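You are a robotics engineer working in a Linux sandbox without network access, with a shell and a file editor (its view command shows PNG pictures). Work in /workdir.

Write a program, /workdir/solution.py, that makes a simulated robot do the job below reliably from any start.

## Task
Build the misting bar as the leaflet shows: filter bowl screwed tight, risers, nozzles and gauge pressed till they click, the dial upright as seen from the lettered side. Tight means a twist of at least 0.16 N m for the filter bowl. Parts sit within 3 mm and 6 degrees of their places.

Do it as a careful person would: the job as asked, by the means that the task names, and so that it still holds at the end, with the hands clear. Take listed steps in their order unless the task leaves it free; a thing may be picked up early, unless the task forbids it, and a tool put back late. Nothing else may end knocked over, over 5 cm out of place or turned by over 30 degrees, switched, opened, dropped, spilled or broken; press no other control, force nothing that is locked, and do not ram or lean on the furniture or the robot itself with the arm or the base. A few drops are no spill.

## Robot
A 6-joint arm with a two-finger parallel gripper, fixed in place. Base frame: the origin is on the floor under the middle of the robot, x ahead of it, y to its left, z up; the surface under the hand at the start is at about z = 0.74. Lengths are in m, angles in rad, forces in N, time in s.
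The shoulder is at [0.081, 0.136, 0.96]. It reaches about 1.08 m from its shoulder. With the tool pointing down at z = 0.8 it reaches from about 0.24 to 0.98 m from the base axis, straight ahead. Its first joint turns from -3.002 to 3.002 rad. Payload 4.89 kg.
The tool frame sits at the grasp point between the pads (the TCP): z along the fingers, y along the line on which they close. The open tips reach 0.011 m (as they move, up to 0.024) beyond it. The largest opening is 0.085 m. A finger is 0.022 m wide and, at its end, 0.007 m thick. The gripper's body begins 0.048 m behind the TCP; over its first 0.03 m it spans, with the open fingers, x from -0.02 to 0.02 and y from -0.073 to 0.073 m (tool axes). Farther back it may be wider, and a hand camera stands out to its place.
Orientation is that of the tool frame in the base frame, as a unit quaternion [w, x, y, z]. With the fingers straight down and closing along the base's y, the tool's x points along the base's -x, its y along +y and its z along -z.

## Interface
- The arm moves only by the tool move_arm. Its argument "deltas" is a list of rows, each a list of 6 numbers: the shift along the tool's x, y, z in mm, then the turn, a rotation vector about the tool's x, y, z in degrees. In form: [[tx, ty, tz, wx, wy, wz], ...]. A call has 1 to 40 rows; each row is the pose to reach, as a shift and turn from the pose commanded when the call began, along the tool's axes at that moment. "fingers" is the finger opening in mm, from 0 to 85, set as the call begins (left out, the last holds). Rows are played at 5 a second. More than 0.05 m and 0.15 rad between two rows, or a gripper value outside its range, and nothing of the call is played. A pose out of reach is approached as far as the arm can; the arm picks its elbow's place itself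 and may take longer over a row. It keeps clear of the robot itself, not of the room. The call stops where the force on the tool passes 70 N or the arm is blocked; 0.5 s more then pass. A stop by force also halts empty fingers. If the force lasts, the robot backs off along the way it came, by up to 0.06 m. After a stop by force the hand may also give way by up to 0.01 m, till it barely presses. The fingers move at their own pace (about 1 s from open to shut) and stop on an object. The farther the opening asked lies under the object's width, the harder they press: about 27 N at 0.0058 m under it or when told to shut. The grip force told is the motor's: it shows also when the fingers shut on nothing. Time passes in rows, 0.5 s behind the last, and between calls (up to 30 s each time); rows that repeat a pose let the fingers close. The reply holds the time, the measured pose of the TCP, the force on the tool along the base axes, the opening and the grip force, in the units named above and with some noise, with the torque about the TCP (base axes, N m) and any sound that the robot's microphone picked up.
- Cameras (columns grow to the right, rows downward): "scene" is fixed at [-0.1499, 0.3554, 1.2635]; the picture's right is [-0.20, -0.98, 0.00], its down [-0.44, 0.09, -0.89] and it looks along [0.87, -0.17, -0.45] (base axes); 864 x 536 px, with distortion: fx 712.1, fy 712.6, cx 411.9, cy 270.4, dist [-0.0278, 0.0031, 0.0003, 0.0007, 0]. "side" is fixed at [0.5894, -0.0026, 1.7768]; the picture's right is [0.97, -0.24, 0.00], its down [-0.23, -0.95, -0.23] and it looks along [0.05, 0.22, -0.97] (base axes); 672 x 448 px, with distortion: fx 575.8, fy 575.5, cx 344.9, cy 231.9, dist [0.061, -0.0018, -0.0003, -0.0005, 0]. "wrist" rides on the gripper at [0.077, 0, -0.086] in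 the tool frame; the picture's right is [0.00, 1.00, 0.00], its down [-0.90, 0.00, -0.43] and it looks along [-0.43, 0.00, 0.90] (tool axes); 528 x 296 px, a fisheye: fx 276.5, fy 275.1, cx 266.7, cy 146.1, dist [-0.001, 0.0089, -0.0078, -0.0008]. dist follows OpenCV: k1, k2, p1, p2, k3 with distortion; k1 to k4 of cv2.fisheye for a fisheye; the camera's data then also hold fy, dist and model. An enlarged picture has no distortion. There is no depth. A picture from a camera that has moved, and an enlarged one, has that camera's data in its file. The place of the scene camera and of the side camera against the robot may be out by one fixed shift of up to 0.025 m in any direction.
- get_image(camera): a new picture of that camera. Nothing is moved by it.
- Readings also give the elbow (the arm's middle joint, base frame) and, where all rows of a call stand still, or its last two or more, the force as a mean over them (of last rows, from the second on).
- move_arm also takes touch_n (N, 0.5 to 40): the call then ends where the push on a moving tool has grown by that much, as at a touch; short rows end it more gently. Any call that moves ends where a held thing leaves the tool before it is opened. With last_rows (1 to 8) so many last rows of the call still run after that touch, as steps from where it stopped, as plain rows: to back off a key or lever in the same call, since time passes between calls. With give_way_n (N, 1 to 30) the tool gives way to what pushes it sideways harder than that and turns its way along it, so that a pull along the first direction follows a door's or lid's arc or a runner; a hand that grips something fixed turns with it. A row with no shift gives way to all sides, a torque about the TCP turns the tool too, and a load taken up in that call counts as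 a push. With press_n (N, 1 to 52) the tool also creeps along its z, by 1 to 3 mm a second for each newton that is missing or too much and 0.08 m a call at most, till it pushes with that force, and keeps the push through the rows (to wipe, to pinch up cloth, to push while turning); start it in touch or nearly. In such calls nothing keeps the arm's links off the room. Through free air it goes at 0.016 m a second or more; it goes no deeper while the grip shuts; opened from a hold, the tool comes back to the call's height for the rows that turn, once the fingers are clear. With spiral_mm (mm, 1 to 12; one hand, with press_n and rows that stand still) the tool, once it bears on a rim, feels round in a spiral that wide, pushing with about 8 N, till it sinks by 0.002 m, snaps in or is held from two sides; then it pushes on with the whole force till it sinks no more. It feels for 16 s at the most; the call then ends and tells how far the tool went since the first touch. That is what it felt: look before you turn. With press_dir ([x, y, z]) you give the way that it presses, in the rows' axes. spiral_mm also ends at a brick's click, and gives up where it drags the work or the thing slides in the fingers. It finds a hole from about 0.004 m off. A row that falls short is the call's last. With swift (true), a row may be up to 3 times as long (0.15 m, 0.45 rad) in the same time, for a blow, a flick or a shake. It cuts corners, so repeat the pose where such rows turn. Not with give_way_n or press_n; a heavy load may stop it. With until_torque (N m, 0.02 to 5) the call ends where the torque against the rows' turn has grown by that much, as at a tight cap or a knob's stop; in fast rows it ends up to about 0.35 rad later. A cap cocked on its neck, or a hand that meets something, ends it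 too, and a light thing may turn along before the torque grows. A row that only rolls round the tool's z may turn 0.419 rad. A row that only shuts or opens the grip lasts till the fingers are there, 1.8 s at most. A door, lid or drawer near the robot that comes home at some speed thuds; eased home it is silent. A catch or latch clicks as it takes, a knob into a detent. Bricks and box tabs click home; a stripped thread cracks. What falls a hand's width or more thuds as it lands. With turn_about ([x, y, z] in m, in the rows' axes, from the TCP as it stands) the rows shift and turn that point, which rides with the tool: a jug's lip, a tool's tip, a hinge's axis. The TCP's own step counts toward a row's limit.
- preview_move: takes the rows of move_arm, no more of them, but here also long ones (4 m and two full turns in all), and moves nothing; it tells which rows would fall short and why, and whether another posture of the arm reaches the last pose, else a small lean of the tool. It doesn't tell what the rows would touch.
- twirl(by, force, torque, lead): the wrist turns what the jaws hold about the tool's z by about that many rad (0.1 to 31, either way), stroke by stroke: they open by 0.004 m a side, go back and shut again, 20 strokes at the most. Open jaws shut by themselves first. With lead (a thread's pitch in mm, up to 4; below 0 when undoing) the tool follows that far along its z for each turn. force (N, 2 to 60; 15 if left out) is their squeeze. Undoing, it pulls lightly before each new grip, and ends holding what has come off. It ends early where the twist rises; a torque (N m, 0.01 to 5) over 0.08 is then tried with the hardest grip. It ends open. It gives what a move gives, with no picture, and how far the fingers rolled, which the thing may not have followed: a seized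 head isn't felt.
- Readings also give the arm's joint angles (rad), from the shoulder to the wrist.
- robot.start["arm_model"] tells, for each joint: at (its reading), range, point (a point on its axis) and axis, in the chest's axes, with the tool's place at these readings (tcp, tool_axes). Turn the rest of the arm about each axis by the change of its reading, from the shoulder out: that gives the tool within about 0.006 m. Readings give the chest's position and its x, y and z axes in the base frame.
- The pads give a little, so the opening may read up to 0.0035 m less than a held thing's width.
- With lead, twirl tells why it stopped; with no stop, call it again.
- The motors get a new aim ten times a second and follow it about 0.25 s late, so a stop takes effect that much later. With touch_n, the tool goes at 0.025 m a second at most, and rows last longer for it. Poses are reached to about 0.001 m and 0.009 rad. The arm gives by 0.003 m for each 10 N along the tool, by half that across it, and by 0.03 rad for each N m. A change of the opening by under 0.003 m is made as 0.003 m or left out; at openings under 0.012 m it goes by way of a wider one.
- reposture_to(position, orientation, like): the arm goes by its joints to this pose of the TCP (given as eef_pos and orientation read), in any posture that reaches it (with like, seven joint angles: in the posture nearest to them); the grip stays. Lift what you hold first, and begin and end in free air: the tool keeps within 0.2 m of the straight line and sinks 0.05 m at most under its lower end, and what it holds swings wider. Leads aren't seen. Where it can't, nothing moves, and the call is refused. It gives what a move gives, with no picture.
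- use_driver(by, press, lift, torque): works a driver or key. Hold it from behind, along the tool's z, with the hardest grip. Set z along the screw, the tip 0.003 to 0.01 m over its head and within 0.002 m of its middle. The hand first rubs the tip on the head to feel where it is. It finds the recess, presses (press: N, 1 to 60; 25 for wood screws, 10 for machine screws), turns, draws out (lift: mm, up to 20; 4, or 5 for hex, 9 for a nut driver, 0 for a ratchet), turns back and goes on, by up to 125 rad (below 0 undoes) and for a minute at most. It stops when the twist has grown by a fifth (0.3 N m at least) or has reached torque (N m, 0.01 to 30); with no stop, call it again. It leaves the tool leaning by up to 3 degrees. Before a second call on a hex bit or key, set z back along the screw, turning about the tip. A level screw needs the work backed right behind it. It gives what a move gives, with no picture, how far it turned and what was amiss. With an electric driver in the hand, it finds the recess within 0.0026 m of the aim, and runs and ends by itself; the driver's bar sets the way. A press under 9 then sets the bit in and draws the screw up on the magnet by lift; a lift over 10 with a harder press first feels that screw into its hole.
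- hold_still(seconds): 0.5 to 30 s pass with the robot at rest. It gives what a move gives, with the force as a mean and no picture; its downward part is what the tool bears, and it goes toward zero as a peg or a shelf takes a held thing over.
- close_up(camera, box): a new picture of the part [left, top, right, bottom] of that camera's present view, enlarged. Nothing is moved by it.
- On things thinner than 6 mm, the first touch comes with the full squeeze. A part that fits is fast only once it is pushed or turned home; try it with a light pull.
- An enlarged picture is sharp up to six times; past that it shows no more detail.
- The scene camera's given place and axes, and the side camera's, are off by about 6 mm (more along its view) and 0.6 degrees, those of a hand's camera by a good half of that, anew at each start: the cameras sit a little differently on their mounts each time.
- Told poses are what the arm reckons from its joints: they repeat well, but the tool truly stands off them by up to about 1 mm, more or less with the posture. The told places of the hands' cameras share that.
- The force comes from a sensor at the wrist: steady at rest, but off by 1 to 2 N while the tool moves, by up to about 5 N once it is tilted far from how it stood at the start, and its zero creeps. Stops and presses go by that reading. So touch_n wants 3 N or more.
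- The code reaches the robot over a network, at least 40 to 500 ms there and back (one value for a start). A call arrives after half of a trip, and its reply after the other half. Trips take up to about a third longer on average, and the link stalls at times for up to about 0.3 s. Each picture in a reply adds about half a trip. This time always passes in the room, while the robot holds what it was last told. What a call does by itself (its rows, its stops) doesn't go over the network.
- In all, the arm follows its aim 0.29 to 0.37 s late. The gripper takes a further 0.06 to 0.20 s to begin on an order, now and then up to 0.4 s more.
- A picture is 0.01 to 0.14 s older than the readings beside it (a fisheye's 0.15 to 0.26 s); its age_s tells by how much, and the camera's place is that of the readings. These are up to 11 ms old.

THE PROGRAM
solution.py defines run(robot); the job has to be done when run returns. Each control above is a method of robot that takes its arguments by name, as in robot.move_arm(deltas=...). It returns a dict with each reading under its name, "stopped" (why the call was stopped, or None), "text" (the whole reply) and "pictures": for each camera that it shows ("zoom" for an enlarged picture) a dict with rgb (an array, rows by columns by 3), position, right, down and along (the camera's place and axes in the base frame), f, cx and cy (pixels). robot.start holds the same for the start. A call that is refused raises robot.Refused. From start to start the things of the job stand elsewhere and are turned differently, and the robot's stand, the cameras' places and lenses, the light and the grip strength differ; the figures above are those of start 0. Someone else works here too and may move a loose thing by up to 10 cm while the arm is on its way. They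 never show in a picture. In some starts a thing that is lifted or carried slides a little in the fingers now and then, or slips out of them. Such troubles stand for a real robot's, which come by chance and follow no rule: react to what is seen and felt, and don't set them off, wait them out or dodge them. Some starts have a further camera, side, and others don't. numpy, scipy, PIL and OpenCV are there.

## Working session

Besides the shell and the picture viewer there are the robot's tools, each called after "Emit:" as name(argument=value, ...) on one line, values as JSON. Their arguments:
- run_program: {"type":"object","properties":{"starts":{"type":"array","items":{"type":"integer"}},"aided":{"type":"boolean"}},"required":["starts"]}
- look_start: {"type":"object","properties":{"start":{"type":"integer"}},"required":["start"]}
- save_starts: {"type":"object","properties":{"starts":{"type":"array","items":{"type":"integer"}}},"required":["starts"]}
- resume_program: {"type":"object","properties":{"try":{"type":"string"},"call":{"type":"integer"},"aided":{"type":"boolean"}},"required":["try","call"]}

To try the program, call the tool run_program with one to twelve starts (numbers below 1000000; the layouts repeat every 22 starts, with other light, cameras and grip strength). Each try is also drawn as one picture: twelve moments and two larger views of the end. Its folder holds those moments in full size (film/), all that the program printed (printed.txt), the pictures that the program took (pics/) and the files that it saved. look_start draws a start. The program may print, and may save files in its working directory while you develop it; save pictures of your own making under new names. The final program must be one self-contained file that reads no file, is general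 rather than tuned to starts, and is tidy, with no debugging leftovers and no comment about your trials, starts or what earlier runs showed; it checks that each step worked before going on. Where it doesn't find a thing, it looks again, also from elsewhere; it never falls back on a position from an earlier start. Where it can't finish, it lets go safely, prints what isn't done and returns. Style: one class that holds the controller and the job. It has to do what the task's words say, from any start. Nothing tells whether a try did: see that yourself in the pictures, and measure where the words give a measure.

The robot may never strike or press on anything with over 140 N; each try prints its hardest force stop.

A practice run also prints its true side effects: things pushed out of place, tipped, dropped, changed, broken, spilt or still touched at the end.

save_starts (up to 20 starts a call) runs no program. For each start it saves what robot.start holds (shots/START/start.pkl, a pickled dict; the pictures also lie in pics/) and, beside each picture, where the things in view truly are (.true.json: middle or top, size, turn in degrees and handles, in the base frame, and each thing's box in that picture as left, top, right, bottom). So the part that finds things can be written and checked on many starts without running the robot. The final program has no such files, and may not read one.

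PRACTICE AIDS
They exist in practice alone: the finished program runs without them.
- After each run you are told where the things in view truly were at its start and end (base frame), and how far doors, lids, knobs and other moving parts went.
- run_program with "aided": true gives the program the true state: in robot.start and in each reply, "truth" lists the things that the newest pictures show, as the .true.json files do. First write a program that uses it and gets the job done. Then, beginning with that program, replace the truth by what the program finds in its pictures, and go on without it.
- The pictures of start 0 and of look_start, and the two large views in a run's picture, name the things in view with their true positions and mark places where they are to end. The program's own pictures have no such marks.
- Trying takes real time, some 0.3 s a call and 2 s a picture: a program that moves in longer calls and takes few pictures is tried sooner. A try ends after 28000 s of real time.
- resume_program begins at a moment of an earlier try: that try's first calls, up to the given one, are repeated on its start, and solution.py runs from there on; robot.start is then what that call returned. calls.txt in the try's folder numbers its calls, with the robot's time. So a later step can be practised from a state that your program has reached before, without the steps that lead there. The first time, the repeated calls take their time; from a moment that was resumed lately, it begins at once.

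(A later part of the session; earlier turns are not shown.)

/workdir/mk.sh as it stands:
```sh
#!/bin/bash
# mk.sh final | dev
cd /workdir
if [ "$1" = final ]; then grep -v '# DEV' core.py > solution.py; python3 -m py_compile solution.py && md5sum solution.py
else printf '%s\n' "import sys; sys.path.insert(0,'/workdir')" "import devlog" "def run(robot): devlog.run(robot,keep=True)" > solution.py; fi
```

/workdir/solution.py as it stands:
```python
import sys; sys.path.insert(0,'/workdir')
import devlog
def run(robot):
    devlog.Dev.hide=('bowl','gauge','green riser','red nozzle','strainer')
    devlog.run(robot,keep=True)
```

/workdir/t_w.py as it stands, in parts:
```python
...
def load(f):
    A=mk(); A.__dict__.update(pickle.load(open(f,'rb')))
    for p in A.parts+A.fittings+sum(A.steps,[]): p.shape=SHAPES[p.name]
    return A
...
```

```bash
cd /workdir && cp core.py core_v13.py; ./sm.sh 059_start3007 059_start3016 059_start3019 | cut -c1-900; cat runs/054_start3005/printed.txt; cat runs/054_start3005/calls.txt | head; ls runs | grep -E "start(993|1047|1201|1275|1311|1341|1385|1399|1627|3005)$"
```

```text
== 059_start3007
S 10 racks 2 car57 <B#70 318077 335209 1.1> bow171 <R> <off#132 -3.1  0.4 -0.5> <off#136 -3.5  0.1 -0.7> gau62 rris30 yris28 bris30 gris30 str28 <off#248 -3.3  0.2 -1.3> str26 str30 str26 rnoz95 ynoz38 bnoz68 <C#393 13.9 [30. 1.5] 85 36> gnoz40
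== 059_start3016
S 10 racks 2 car53 <B#70 319220 330687 1.1> bow190 <R> gau57 <#159  w 0.0 STOP 8: the held thing left the tool {'heard': 'thud'}> [#159 it slipped out of the fingers] <R> <clear_around#196> rris174 yris29 bris28 gris29 str27 str32 str30 str27 rnoz34 <#407  w 0.0 STOP 15: the held thing left the tool {'heard': 'thud'}> [#407 it slipped out of the fingers] <R> ynoz128 bnoz35 gnoz44
== 059_start3019
S 10 racks 2 [#42 the fingers did not close on it] [#46 it is not where it was] car117 <B#92 330957 338125 1.2> bow292 <R> gau49 rris35 yris32 bris32 gris33 str32 str30 str32 [#346 it is not where it was] <#364  w 0.0 STOP 7: the held thing left the tool {'heard': 'thud'}> [#364 it slipped out of the fingers] <R> str124 rnoz39 ynoz39 bnoz44 gnoz42
Stopped: the robot refused: it found no way there; nothing moved
Not fitted: cartridge, bowl, gauge, red riser, yellow riser, blue riser, green riser, strainer, strainer, strainer, strainer, red nozzle, yellow nozzle, blue nozzle, green nozzle.
1 1.9 s move_arm
042_start1399
043_start1047
043_start1201
043_start1275
043_start1311
043_start1341
043_start1385
043_start1627
043_start993
054_start3005
```

```bash
cd /workdir && ls -d runs/03[5-9]* runs/04[0-2]* | tr '\n' ' '; for d in runs/03[7-9]_* runs/04[0-2]_*; do if [ -f $d/printed.txt ] && ! grep -q devlog $d/solution.py; then echo "== $d"; head -c 900 $d/printed.txt; fi; done 2>/dev/null | head -150; ls shots | tr '\n' ' '
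```

```text
runs/035_start307 runs/036_start307 runs/037_start307 runs/038_start307 runs/039_start307 runs/042_start1399 == runs/037_start307
[ 2.9  -1.59  1.46 -0.13  1.57  1.67] [ 1.79 -1.59  1.46 -0.13  1.57  1.67] would fall short: row 3, 4, 5, 6, 7, 8, 9, 10, 11, 12, 13, 14, 15, 16, 17, 18, 19, 20, 21, 22, 23, 24, 25, 26, 27, 28, 29, 30 (row 3: the arm would meet the robot's body;
[ 0.5  -1.59  1.46 -0.13  1.57  1.67] [ 1.63 -1.59  1.46 -0.13  1.57  1.67] would fall short: row 1, 2, 3, 4, 5, 6, 7, 8, 9, 10, 11, 12, 13, 14, 15, 16, 17, 18, 19, 20, 21, 22, 23, 24, 25, 26, 27, 28, 29, 30 (row 1: the arm would meet the robot's
[1.67 0.   1.46 1.46 1.57 1.67] [ 1.67 -1.33  1.46  0.14  1.57  1.67] would fall short: row 5, 6, 7, 8, 9, 10, 11, 12, 13, 14, 15, 16, 17, 18, 19, 20, 21, 22, 23, 24, 25, 26, 27, 28, 29, 30 (row 5: the arm would meet the robot's body; short
[1.67 0.   1.46 1.46 1.57 0.  ] [ 1.67 -1.3   1.46  0.16  1.57  0.  ] would fall short: row 12, 13, 14, 15, 16, 17, 18, 19, 20, 21, 22, 23, 24, 25, 26, 27, 28, 29, 3== runs/038_start307
mv True [ 1.67 -0.75  0.3  -0.45  1.57  1.67] [-0.04 -0.37  1.38]
[ 1.67 -0.75  0.3   2.6   1.57  1.67] [ 1.67 -0.75  0.3  -0.21  1.57  1.67] would fall short: row 38 (row 3: the arm would meet the robot's body; short by 0.011 m and 0.035 rad; another posture of
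[ 1.67  0.3   0.3  -0.5   1.57  1.67] [ 1.67 -0.67  0.28 -1.1   1.57  1.67] would fall short: row 38 (row 9: the arm would meet the robot's body; short by 0.02 m and 0.017 rad; another posture of 
[1.67 0.2  0.3  0.5  0.5  1.67] [ 1.67 -0.67  0.3  -0.37  0.5   1.67] would fall short: row 38 (row 13: the arm would meet the robot's body; short by 0.027 m and 0.0 rad; another posture of 
[1.67 0.2  0.3  0.5  2.6  1.67] [ 1.67 -0.75  0.3  -0.45  1.98  1.67] would fall short: row 38 (row 4: the arm would meet the robot's body; short by 0.022 m and 0.087 rad; another posture of
[ 1.67 -0.75  0.3   1.5   1.57  1.67] [ 1.67 -0.75  0.3  -== runs/039_start307
True [ 1.67 -1.64  1.5  -0.9   1.57  1.67] pan+ [ 1.74 -1.64] pan- [ 1.66 -1.64]
True [ 1.67 -1.4   1.2  -0.9   1.57  1.67] pan+ [ 1.74 -1.4 ] pan- [ 1.66 -1.4 ]
True [ 1.67 -1.2   0.9  -0.9   1.57  1.67] pan+ [ 1.76 -1.2 ] pan- [ 1.66 -1.2 ]
True [ 1.67 -1.    0.6  -0.9   1.57  1.67] pan+ [ 1.79 -1.  ] pan- [ 1.66 -1.  ]
True [ 1.67 -0.85  0.4  -0.9   1.57  1.67] pan+ [ 1.82 -0.85] pan- [ 1.66 -0.85]
True [ 1.67 -0.75  0.3  -0.9   1.57  1.67] pan+ [ 1.86 -0.75] pan- [ 1.66 -0.75]
[ 1.72 -0.69  0.29 -0.9   1.57  1.68] [ 1.77 -0.65  0.29 -0.9   1.56  1.67] [ 1.83 -0.61  0.29 -0.9   1.56  1.67] [ 1.87 -0.57  0.28 -0.9   1.57  1.67] [ 1.89 -0.56  0.3  -0.9   1.57  1.67] [ 1.9  -0.56  0.31 -0.89  1.57  1.67] [ 1.91 -0.55  0.3  -0.9   1.57  1.67] [ 1.91 -0.55  0.31 -0.89  1.57  1.67] [ 1.93 -0.54  0.31 -0.89  1.57  1.67] [ 1.94 -0.54  0.31 -0.89  1.56  1.68] [ 1.94 -0.54  0.32 -0.89  1.57  1.== runs/042_start1399
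[ 1.57 -1.59  1.45 -0.14  1.57  1.57]
(array([ 1.75, -1.59]), "(row 12: the arm would meet the robot's body; short by 0.005 m and 0.017 rad; another posture of the arm reaches the last pose)")
(array([ 1.56, -1.59]), "(row 1: the arm would meet the robot's body; short by 0.003 m and 0.0 rad; another posture of the arm reaches the last pose)")
all refused 24
0 1 10 1001 1003 1004 1011 1013 1015 1023 1025 1026 1033 1035 1037 1045 1047 1048 1055 1057 1059 1067 1069 1070 1077 1079 1089 1091 1099 11 1101 1111 1113 1121 1123 1135 1143 1145 1157 1165 1167 1179 1187 1189 12 1201 1209 1211 1223 1231 1233 1245 1253 1255 1267 1275 1277 1289 1297 13 1311 1319 1333 1341 1355 1363 1377 1385 1399 14 1407 1421 1429 1443 1451 1465 1473 1495 15 1517 1539 1561 1583 16 1605 1627 1649 17 18 19 2 20 21 22 23 24 25 3 3005 307 4 5 6 7 8 9 991 993 
```

View /workdir/runs/054_start3005/film.png

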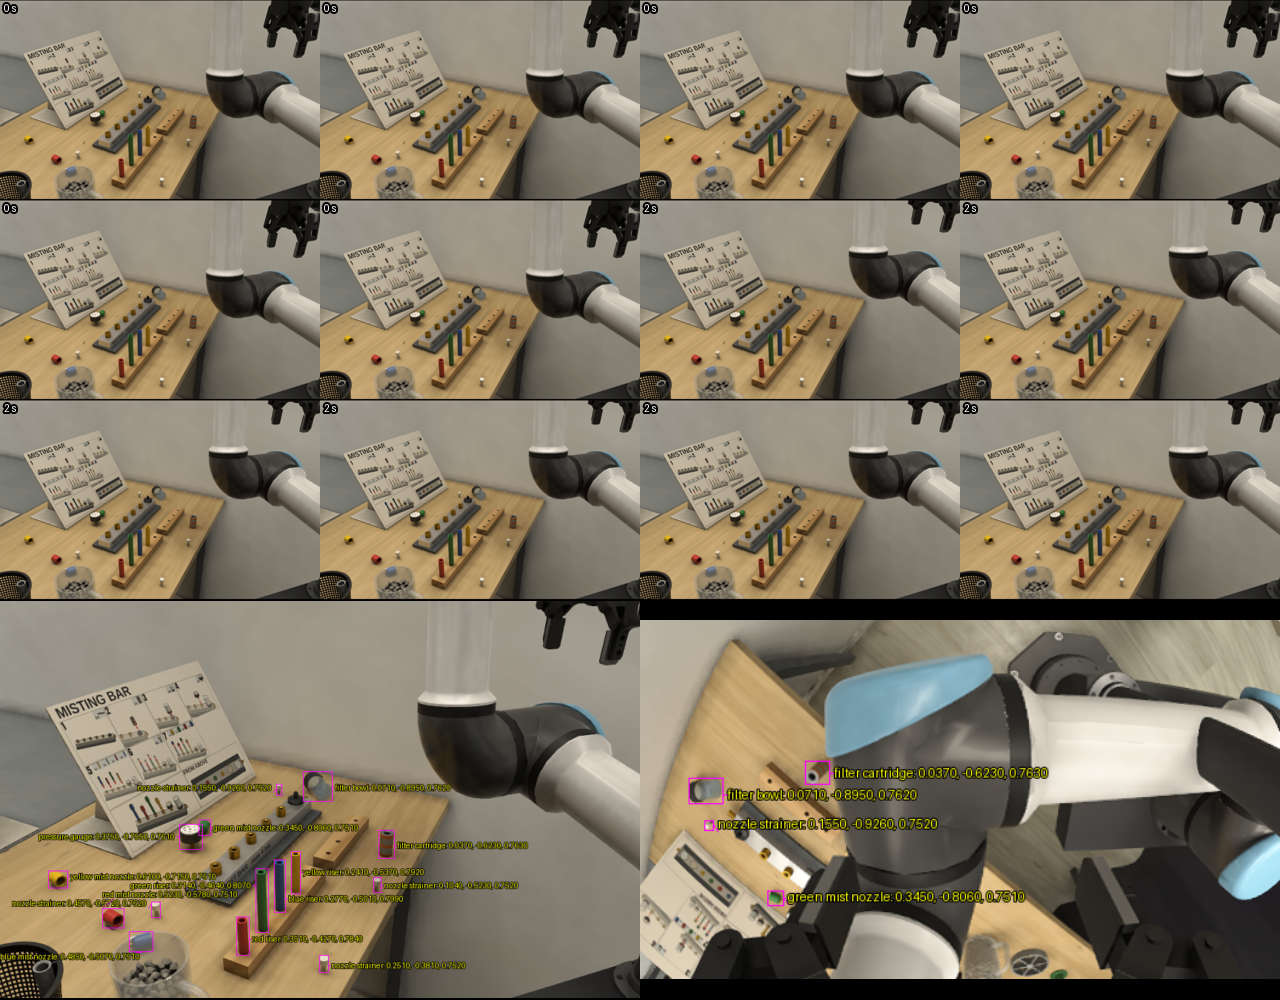

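```bash
cd /workdir && for r in 036_start307 037_start307 038_start307 039_start307 042_start1399; do echo "=== $r"; cat runs/$r/solution.py | cut -c1-260 | head -40; cat runs/$r/printed.txt | cut -c1-330 | head -14; done; python3 - <<'E'
import pickle,numpy as np
for s in (307,1399,3005,13,21,0):
    d=pickle.load(open(f'shots/{s}/start.pkl','rb'))
    print(s,np.round(d['joint angles'],2),d['eef_pos'],d['elbow'],{k:np.round(v['position'],3) for k,v in d['pictures'].items()})
print(d['arm_model'])
E
```

```text
=== 036_start307
import sys; sys.path.insert(0,'/workdir')
from core import *
np.set_printoptions(suppress=True,precision=2,linewidth=200)
def run(robot):
    A=Assembler(robot)
    def rp(q):
        q=np.array(q,float); arm=A.links(q[None])
        try:
            r=robot.reposture_to(position=arm.p[0].tolist(),orientation=np.roll(Rotation.from_matrix(arm.R[0]).as_quat(),1).tolist(),like=np.insert(q,2,0).tolist())
            A.note(r); A.aim=A.p,A.R; print('ok',q,'->',A.q,A.p,r['clock'],r['stopped'],np.round(r['elbow'],2)); return True
        except robot.Refused as e: print('refused',q,arm.p[0],e); return False
    print(A.q,A.links(A.q[None]).p,A.p)
    def tr(q):
        import io,contextlib
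        b=io.StringIO()
        with contextlib.redirect_stdout(b): ok=rp(q)
        return ok and np.abs(A.q-q).max()<0.05
    for rise in (0,0.2):
        if rise: A.shift(rise*UP,0.04)
        q0=A.q; out=[]
        for j,d in ((0,0.2),(0,-0.2),(1,0.2),(2,-0.2),(3,0.3),(4,0.3),(5,-0.3)):
            q=q0.copy(); q[j]+=d; ok=tr(q); out.append((j,d,bool(ok)))
            if ok: tr(q0)
        print(q0,out)
    for name,d in (('pan',[0.2,0,0,0,0,0]),('pitch',[0,0,0,0.3,0,0]),('lift',[0,0.15,0,0,0,0])):
        for k in range(6):
            if not tr(A.q+d): break
        print(name,A.q,A.p)
[ 1.67 -1.59  1.46 -0.13  1.57  1.67] [[-0.04 -0.39  1.1 ]] [-0.04 -0.39  1.1 ]
[ 1.67 -1.59  1.46 -0.13  1.57  1.67] [(0, 0.2, False), (0, -0.2, False), (1, 0.2, True), (2, -0.2, True), (3, 0.3, True), (4, 0.3, True), (5, -0.3, True)]
[ 1.67 -1.08  0.82 -0.25  1.57  1.67] [(0, 0.2, False), (0, -0.2, False), (1, 0.2, False), (2, -0.2, True), (3, 0.3, True), (4, 0.3, True), (5, -0.3, True)]
pan [ 1.67 -1.08  0.82 -0.25  1.58  1.67] [-0.04 -0.39  1.3 ]
pitch [ 1.67 -1.08  0.82  0.04  1.57  1.67] [-0.04 -0.32  1.34]
lift [ 1.67 -1.08  0.82  0.04  1.57  1.67] [-0.04 -0.32  1.34]
=== 037_start307
import sys,re; sys.path.insert(0,'/workdir')
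from core import *
np.set_printoptions(suppress=True,precision=2,linewidth=200)
def run(robot):
    A=Assembler(robot)
    def pv(*stops):
        path=A.between([A.q]+[np.array(s,float) for s in stops]); path=path[np.linspace(0,len(path)-1,31).astype(int)[1:]]; arm=A.links(path)
        d=np.hstack([(arm.p-A.p)@A.R/MM,Rotation.from_matrix(A.R.T@arm.R).as_rotvec(degrees=True)])
        try: t=robot.preview_move(deltas=d.tolist())['text']
        except robot.Refused as e: t='REF '+str(e)
        m=re.search(r'row (\d+)',t)
        print(np.array(stops[-1]),path[int(m[1])-1] if m else '',t[:170].replace('\n',' '))
    h=np.pi/2
    pv([2.9,-1.59,1.46,-0.13,h,1.67]); pv([0.5,-1.59,1.46,-0.13,h,1.67])
    pv([1.67,0,1.46,1.46,h,1.67]); pv([1.67,-1.59,1.46,-0.13,h,0],[1.67,0,1.46,1.46,h,0])
    pv([1.67,-1.0,0.6,-0.4,h,1.67],[2.9,-1.0,0.6,-0.4,h,1.67])
    pv([1.67,-1.0,0.6,0.8,h,1.67],[1.67,0,0.6,1.8,h,1.67])
    pv([1.67,-1.0,0.6,0.8,h,1.67],[2.3,-1,0.6,0.8,h,1.67],[2.3,0,0.6,1.8,h,1.67])
    pv([1.67,-1.0,0.6,-0.4,h,1.67],[1.67,-1.0,0.6,-0.4,2.4,1.67],[1.67,0,0.9,0.9,2.4,1.67])
[ 2.9  -1.59  1.46 -0.13  1.57  1.67] [ 1.79 -1.59  1.46 -0.13  1.57  1.67] would fall short: row 3, 4, 5, 6, 7, 8, 9, 10, 11, 12, 13, 14, 15, 16, 17, 18, 19, 20, 21, 22, 23, 24, 25, 26, 27, 28, 29, 30 (row 3: the arm would meet the robot's body;
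[ 0.5  -1.59  1.46 -0.13  1.57  1.67] [ 1.63 -1.59  1.46 -0.13  1.57  1.67] would fall short: row 1, 2, 3, 4, 5, 6, 7, 8, 9, 10, 11, 12, 13, 14, 15, 16, 17, 18, 19, 20, 21, 22, 23, 24, 25, 26, 27, 28, 29, 30 (row 1: the arm would meet the robot's
[1.67 0.   1.46 1.46 1.57 1.67] [ 1.67 -1.33  1.46  0.14  1.57  1.67] would fall short: row 5, 6, 7, 8, 9, 10, 11, 12, 13, 14, 15, 16, 17, 18, 19, 20, 21, 22, 23, 24, 25, 26, 27, 28, 29, 30 (row 5: the arm would meet the robot's body; short
[1.67 0.   1.46 1.46 1.57 0.  ] [ 1.67 -1.3   1.46  0.16  1.57  0.  ] would fall short: row 12, 13, 14, 15, 16, 17, 18, 19, 20, 21, 22, 23, 24, 25, 26, 27, 28, 29, 30 (row 12: the arm would meet the robot's body; short by 0.031 m and 0.0 ra
[ 2.9  -1.    0.6  -0.4   1.57  1.67] [ 1.86 -1.    0.6  -0.4   1.57  1.67] would fall short: row 19, 20, 21, 22, 23, 24, 25, 26, 27, 28, 29, 30 (row 19: the arm would meet the robot's body; short by 0.035 m and 0.087 rad; another posture of the 
[1.67 0.   0.6  1.8  1.57 1.67] [ 1.67 -1.14  0.8   0.59  1.57  1.67] would fall short: row 13, 14, 15, 16, 17, 18, 19, 20, 21, 22, 23, 24, 25, 26, 27, 28, 29, 30 (row 13: the arm would meet the robot's body; short by 0.029 m and 0.07 rad; 
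[2.3  0.   0.6  1.8  1.57 1.67] [ 1.67 -1.13  0.79  0.59  1.57  1.67] would fall short: row 11, 12, 13, 14, 15, 16, 17, 18, 19, 20, 21, 22, 23, 24, 25, 26, 27, 28, 29, 30 (row 11: the arm would meet the robot's body; short by 0.033 m and 0.
[1.67 0.   0.9  0.9  2.4  1.67] [ 1.67 -1.    0.6  -0.4   2.07  1.67] would fall short: row 14, 15, 16, 17, 18, 19, 20, 21, 22, 23, 24, 25, 26, 27, 28, 29, 30 (row 14: the arm would meet the robot's body; short by 0.029 m and 0.122 rad; ano
=== 038_start307
import sys,re; sys.path.insert(0,'/workdir')
from core import *
np.set_printoptions(suppress=True,precision=2,linewidth=200)
def run(robot):
    A=Assembler(robot)
    def pv(*stops):
        path=A.between([A.q]+[np.array(s,float) for s in stops]); path=path[np.linspace(0,len(path)-1,39).astype(int)[1:]]; arm=A.links(path)
        d=np.hstack([(arm.p-A.p)@A.R/MM,Rotation.from_matrix(A.R.T@arm.R).as_rotvec(degrees=True)])
        try: t=robot.preview_move(deltas=d.tolist())['text']
        except robot.Refused as e: t='REF '+str(e)
        m=re.search(r'row (\d+)',t)
        print(np.array(stops[-1]),path[int(m[1])-1] if m else '',re.sub(r'(\d+, )+','',t)[:120].replace('\n',' '))
        return not m
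    def rp(q):
        q=np.array(q,float); arm=A.links(q[None])
        try:
            r=robot.reposture_to(position=arm.p[0].tolist(),orientation=np.roll(Rotation.from_matrix(arm.R[0]).as_quat(),1).tolist(),like=np.insert(q,2,0).tolist())
            A.note(r); A.aim=A.p,A.R; print('ok',q,'->',A.q,A.p,r['clock'],r['stopped']); return True
        except robot.Refused as e: print('refused',q,arm.p[0],e); return False
    h=np.pi/2
    def mv(*stops):
        r=A.follow(A.between([A.q]+[np.array(s,float) for s in stops])); print('mv',r,A.q,A.p); return r
    mv([1.67,-0.75,0.3,-0.45,h,1.67])
    pv([1.67,-0.75,0.3,2.6,h,1.67])
    pv([1.67,-0.75,0.3,-1.1,h,1.67],[1.67,-0.3,0.2,-1.1,h,1.67],[1.67,0.3,0.3,-0.5,h,1.67])
    pv([1.67,-0.75,0.3,-0.45,0.5,1.67],[1.67,0.2,0.3,0.5,0.5,1.67])
    pv([1.67,-0.75,0.3,-0.45,2.6,1.67],[1.67,0.2,0.3,0.5,2.6,1.67])
    if pv([1.67,-0.75,0.3,1.5,h,1.67]):
        mv([1.67,-0.75,0.3,1.5,h,1.67])
        pv([1.67,0.1,0.3,1.9,h,1.67])
        if rp([1.67,0.1,0.3,1.9,h,1.67]) or mv([1.67,0.1,0.3,1.9,h,1.67]):
            mv([0.0,0.0,1.0,1.0,h,0])
mv True [ 1.67 -0.75  0.3  -0.45  1.57  1.67] [-0.04 -0.37  1.38]
[ 1.67 -0.75  0.3   2.6   1.57  1.67] [ 1.67 -0.75  0.3  -0.21  1.57  1.67] would fall short: row 38 (row 3: the arm would meet the robot's body; short by 0.011 m and 0.035 rad; another posture of
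[ 1.67  0.3   0.3  -0.5   1.57  1.67] [ 1.67 -0.67  0.28 -1.1   1.57  1.67] would fall short: row 38 (row 9: the arm would meet the robot's body; short by 0.02 m and 0.017 rad; another posture of 
[1.67 0.2  0.3  0.5  0.5  1.67] [ 1.67 -0.67  0.3  -0.37  0.5   1.67] would fall short: row 38 (row 13: the arm would meet the robot's body; short by 0.027 m and 0.0 rad; another posture of 
[1.67 0.2  0.3  0.5  2.6  1.67] [ 1.67 -0.75  0.3  -0.45  1.98  1.67] would fall short: row 38 (row 4: the arm would meet the robot's body; short by 0.022 m and 0.087 rad; another posture of
[ 1.67 -0.75  0.3   1.5   1.57  1.67] [ 1.67 -0.75  0.3  -0.21  1.57  1.67] would fall short: row 38 (row 5: the arm would meet the robot's body; short by 0.011 m and 0.035 rad; another posture of
=== 039_start307
import sys,re; sys.path.insert(0,'/workdir')
from core import *
np.set_printoptions(suppress=True,precision=2,linewidth=200)
def run(robot):
    A=Assembler(robot)
    def pv(*stops):
        path=A.between([A.q]+[np.array(s,float) for s in stops]); path=path[np.linspace(0,len(path)-1,min(39,len(path))).astype(int)[1:]]; arm=A.links(path)
        d=np.hstack([(arm.p-A.p)@A.R/MM,Rotation.from_matrix(A.R.T@arm.R).as_rotvec(degrees=True)])
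        try: t=robot.preview_move(deltas=d.tolist())['text']
        except robot.Refused as e: return 'REF'
        m=re.search(r'\(row (\d+)',t)
        return np.round(path[int(m[1])-1][:2],2) if m else 'free'
    h=np.pi/2
    def mv(*stops):
        r=A.follow(A.between([A.q]+[np.array(s,float) for s in stops])); return r
    for lift,bend in ((-1.64,1.5),(-1.4,1.2),(-1.2,0.9),(-1.0,0.6),(-0.85,0.4),(-0.75,0.3)):
        q=np.array([1.67,lift,bend,-0.9,h,1.67]); 
        r=mv(q); q=A.q
        print(r,q,'pan+',pv(q+[0.6,0,0,0,0,0]),'pan-',pv(q-[0.6,0,0,0,0,0]))
    for k in range(14):
        q=A.q; mv(q+[0.05,0,0,0,0,0]); q=A.q; mv(q+[0,0.05,0,0,0,0]); print(A.q,end=' ')
True [ 1.67 -1.64  1.5  -0.9   1.57  1.67] pan+ [ 1.74 -1.64] pan- [ 1.66 -1.64]
True [ 1.67 -1.4   1.2  -0.9   1.57  1.67] pan+ [ 1.74 -1.4 ] pan- [ 1.66 -1.4 ]
True [ 1.67 -1.2   0.9  -0.9   1.57  1.67] pan+ [ 1.76 -1.2 ] pan- [ 1.66 -1.2 ]
True [ 1.67 -1.    0.6  -0.9   1.57  1.67] pan+ [ 1.79 -1.  ] pan- [ 1.66 -1.  ]
True [ 1.67 -0.85  0.4  -0.9   1.57  1.67] pan+ [ 1.82 -0.85] pan- [ 1.66 -0.85]
True [ 1.67 -0.75  0.3  -0.9   1.57  1.67] pan+ [ 1.86 -0.75] pan- [ 1.66 -0.75]
[ 1.72 -0.69  0.29 -0.9   1.57  1.68] [ 1.77 -0.65  0.29 -0.9   1.56  1.67] [ 1.83 -0.61  0.29 -0.9   1.56  1.67] [ 1.87 -0.57  0.28 -0.9   1.57  1.67] [ 1.89 -0.56  0.3  -0.9   1.57  1.67] [ 1.9  -0.56  0.31 -0.89  1.57  1.67] [ 1.91 -0.55  0.3  -0.9   1.57  1.67] [ 1.91 -0.55  0.31 -0.89  1.57  1.67] [ 1.93 -0.54  0.31 -0.89  
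=== 042_start1399
import sys,re; sys.path.insert(0,'/workdir')
from core import *
np.set_printoptions(suppress=True,precision=2,linewidth=200)
def run(robot):
    A=Assembler(robot)
    def pv(*stops):
        path=A.between([A.q]+[np.array(s,float) for s in stops]); path=path[np.linspace(0,len(path)-1,min(39,len(path))).astype(int)[1:]]; arm=A.links(path)
        d=np.hstack([(arm.p-A.p)@A.R/MM,Rotation.from_matrix(A.R.T@arm.R).as_rotvec(degrees=True)])
        try: t=robot.preview_move(deltas=d.tolist())['text']
        except robot.Refused as e: return 'REF'
        m=re.search(r'\(row (\d+)',t)
        return (np.round(path[int(m[1])-1][:2],2),t[t.index('(row'):][:330]) if m else 'free'
    q=A.q; print(q)
    print(pv(q+[0.6,0,0,0,0,0])); print(pv(q-[0.6,0,0,0,0,0]))
    def rp(p,R,like=None):
        try:
            kw={} if like is None else dict(like=np.insert(like,2,0).tolist())
            r=robot.reposture_to(position=list(map(float,p)),orientation=np.roll(Rotation.from_matrix(R).as_quat(),1).tolist(),**kw)
            A.note(r); A.aim=A.p,A.R; print('ok',p,'->',A.q,A.p,r['clock'],r['stopped']); return True
        except robot.Refused as e: return False
    n=0
    for pan in (-1.8,-1.4,-1.0,-0.5,0,0.5,1.0,1.6):
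        for lift,bend in ((0.2,1.5),(-0.2,1.9),(0.0,1.0)):
            g=np.array([pan,lift,bend,lift+bend,np.pi/2,pan]); arm=A.links(g[None])
            n+=1
            if rp(arm.p[0],arm.R[0],g) or rp(arm.p[0],arm.R[0]): return
    print('all refused',n)
[ 1.57 -1.59  1.45 -0.14  1.57  1.57]
(array([ 1.75, -1.59]), "(row 12: the arm would meet the robot's body; short by 0.005 m and 0.017 rad; another posture of the arm reaches the last pose)")
(array([ 1.56, -1.59]), "(row 1: the arm would meet the robot's body; short by 0.003 m and 0.0 rad; another posture of the arm reaches the last pose)")
all refused 24
307 [ 1.67 -1.59  0.    1.46 -0.13  1.57  1.67] [-0.0355, -0.3859, 1.0984] [0.095, -0.4227, 0.9509] {'scene': array([0.357, 0.379, 1.132]), 'wrist': array([-0.112, -0.387,  1.184]), 'side': array([ 0.222, -0.163,  1.73 ])}
1399 [ 1.57 -1.59  0.    1.44 -0.14  1.57  1.57] [-0.075, -0.3807, 1.0981] [0.0521, -0.425, 0.9519] {'scene': array([0.42 , 0.166, 1.261]), 'wrist': array([-0.153, -0.381,  1.184]), 'side': array([ 0.267, -0.16 ,  2.074])}
3005 [ 1.59 -1.59  0.    1.45 -0.14  1.57  1.59] [-0.0678, -0.382, 1.0981] [0.0598, -0.4249, 0.952] {'scene': array([0.45 , 0.149, 1.277]), 'wrist': array([-0.144, -0.381,  1.184]), 'side': array([-0.043, -0.376,  2.12 ])}
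13 [-1.74 -0.08  0.    1.95  1.87  1.57 -1.74] [0.1156, -0.458, 1.0244] [0.073, 0.0312, 1.3839] {'scene': array([0.648, 0.048, 1.284]), 'wrist': array([ 0.039, -0.457,  1.11 ]), 'side': array([ 0.008, -0.561,  1.797])}
21 [-1.54 -0.07  0.    1.77  1.7   1.57 -1.54] [0.2063, -0.4539, 1.0921] [0.066, 0.032, 1.3839] {'scene': array([0.443, 0.344, 1.211]), 'wrist': array([ 0.13 , -0.454,  1.178]), 'side': array([ 0.307, -0.152,  1.73 ])}
0 [-0.15  0.01  0.    1.84  1.85  1.57 -0.15] [0.5571, 0.0609, 1.0344] [0.0669, 0.0059, 1.3851] {'scene': array([-0.15 ,  0.355,  1.264]), 'wrist': array([0.48 , 0.061, 1.12 ]), 'side': array([ 0.589, -0.003,  1.777])}
{'at': [-0.14975, 0.01396, 0.0, 1.83678, 1.85022, 1.5708, -0.14975], 'range': [[-2.96706, 2.96706], [-1.65806, 1.95477], [0.0, 0.0], [0.03491, 2.86234], [-1.15192, 4.76475], [-2.96706, 2.96706], [-3.05433, 3.05433]], 'point': [[0.06, 0.0, 0.0], [0.0806, 0.1365, 0.0], [0.0806, 0.1365, 0.0], [0.0669, 0.006, 0.425], [0.4394, -0.0501, 0.3166], [0.4584, 0.0754, 0.3166], [0.5572, 0.0605, 0.2166]], 'axis': [[0.0, 0.0, 1.0], [0.1491, 0.9888, 0.0], [0.0, 0.0, 0.0], [0.1491, 0.9888, 0.0], [-0.1491, -0.9888, 0.0], [-0.9888, 0.1491, 0.0006], [-0.0006, 0.0002, -1.0]], 'slides': [False, False, False, False, False, False, False], 'tcp': [0.5571, 0.0606, 0.0745], 'tool_axes': [[-1.0, 0.0, 0.0006], [0.0, 1.0, 0.0002], [-0.0006, 0.0002, -1.0]]}
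```

```bash
cd /workdir && python3 - <<'E'
import pickle,numpy as np,cv2
ims=[]
for s,c in ((3005,'side'),(1399,'side'),(307,'side'),(21,'side'),(307,'scene'),(21,'scene')):
    d=pickle.load(open(f'shots/{s}/start.pkl','rb')); im=d['pictures'][c]['rgb'][...,::-1]
    im=cv2.resize((255*(im/255.)**0.6).astype(np.uint8),(672,448)); cv2.putText(im,f'{s} {c}',(5,20),0,0.7,(0,0,255),2); ims.append(im)
cv2.imwrite('pics/m.png',np.vstack([np.hstack(ims[k:k+2]) for k in (0,2,4)]))
E
```

```text
(no output)
```

View /workdir/pics/m.png

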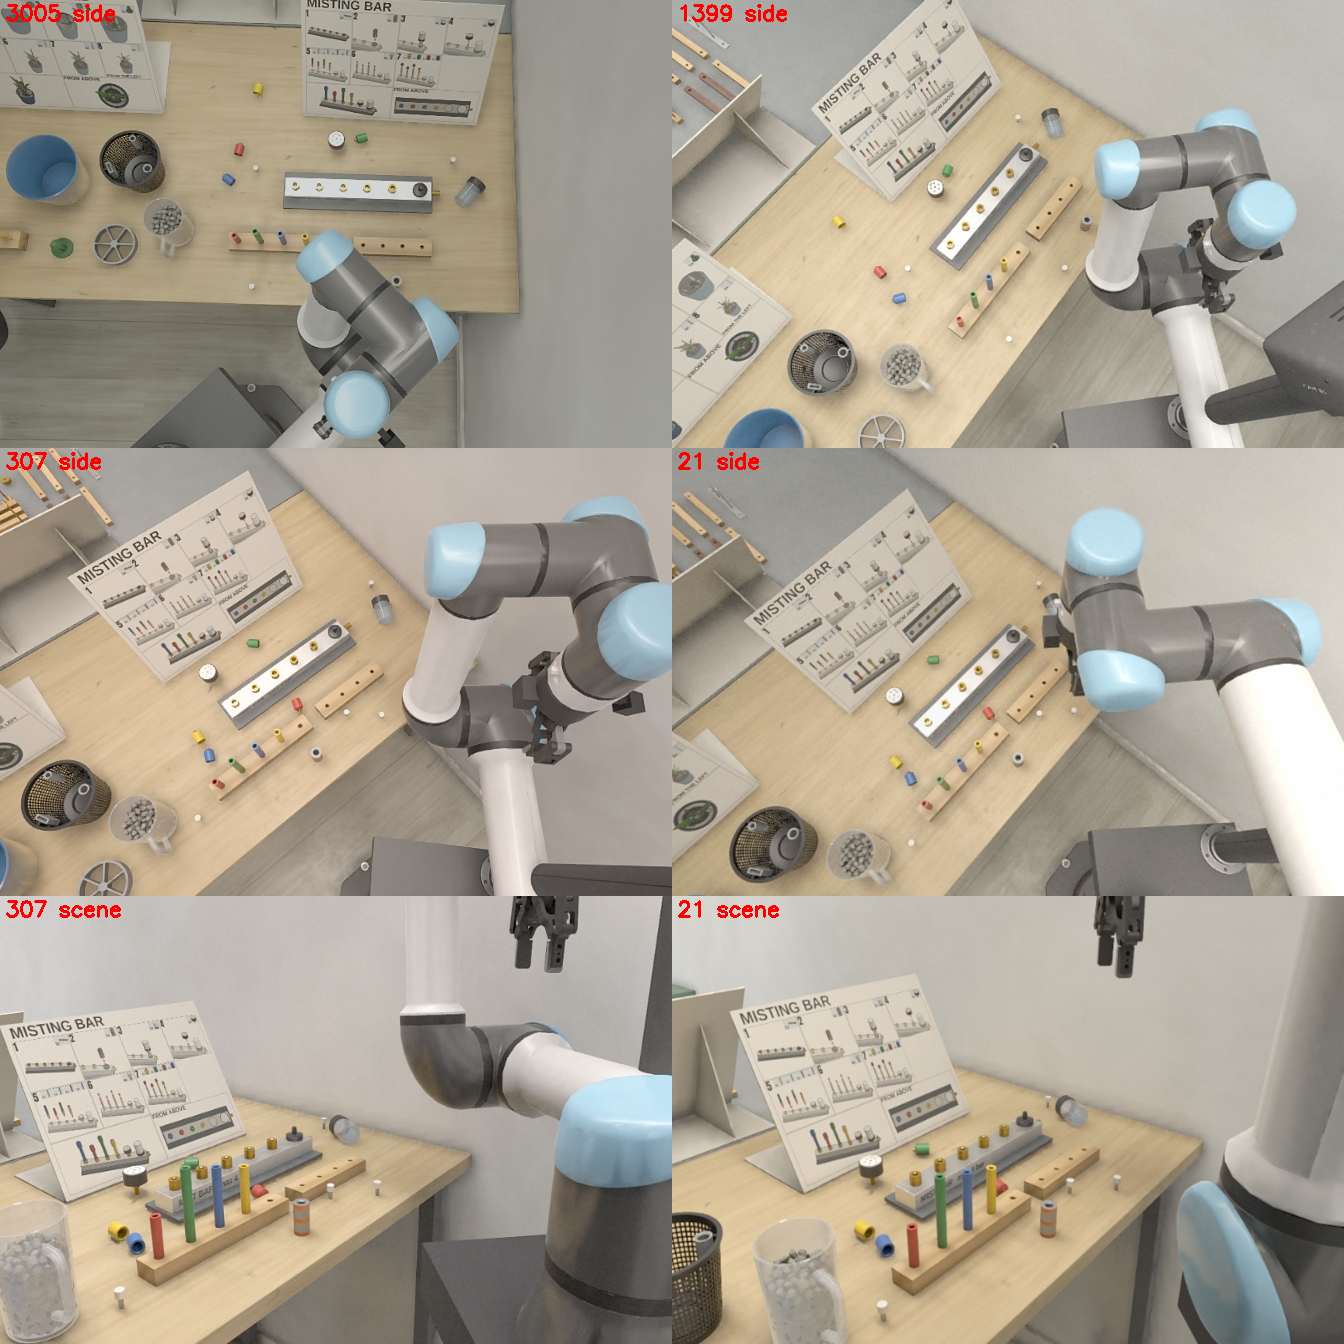

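```bash
cd /workdir && ./mk.sh final && grep -n "DEV\|devlog\|open(" solution.py; awk 'length>120' solution.py; python3 -m pyflakes solution.py 2>/dev/null
```

```text
a3d1625708453bcddb20a3374eb95bad  solution.py
```

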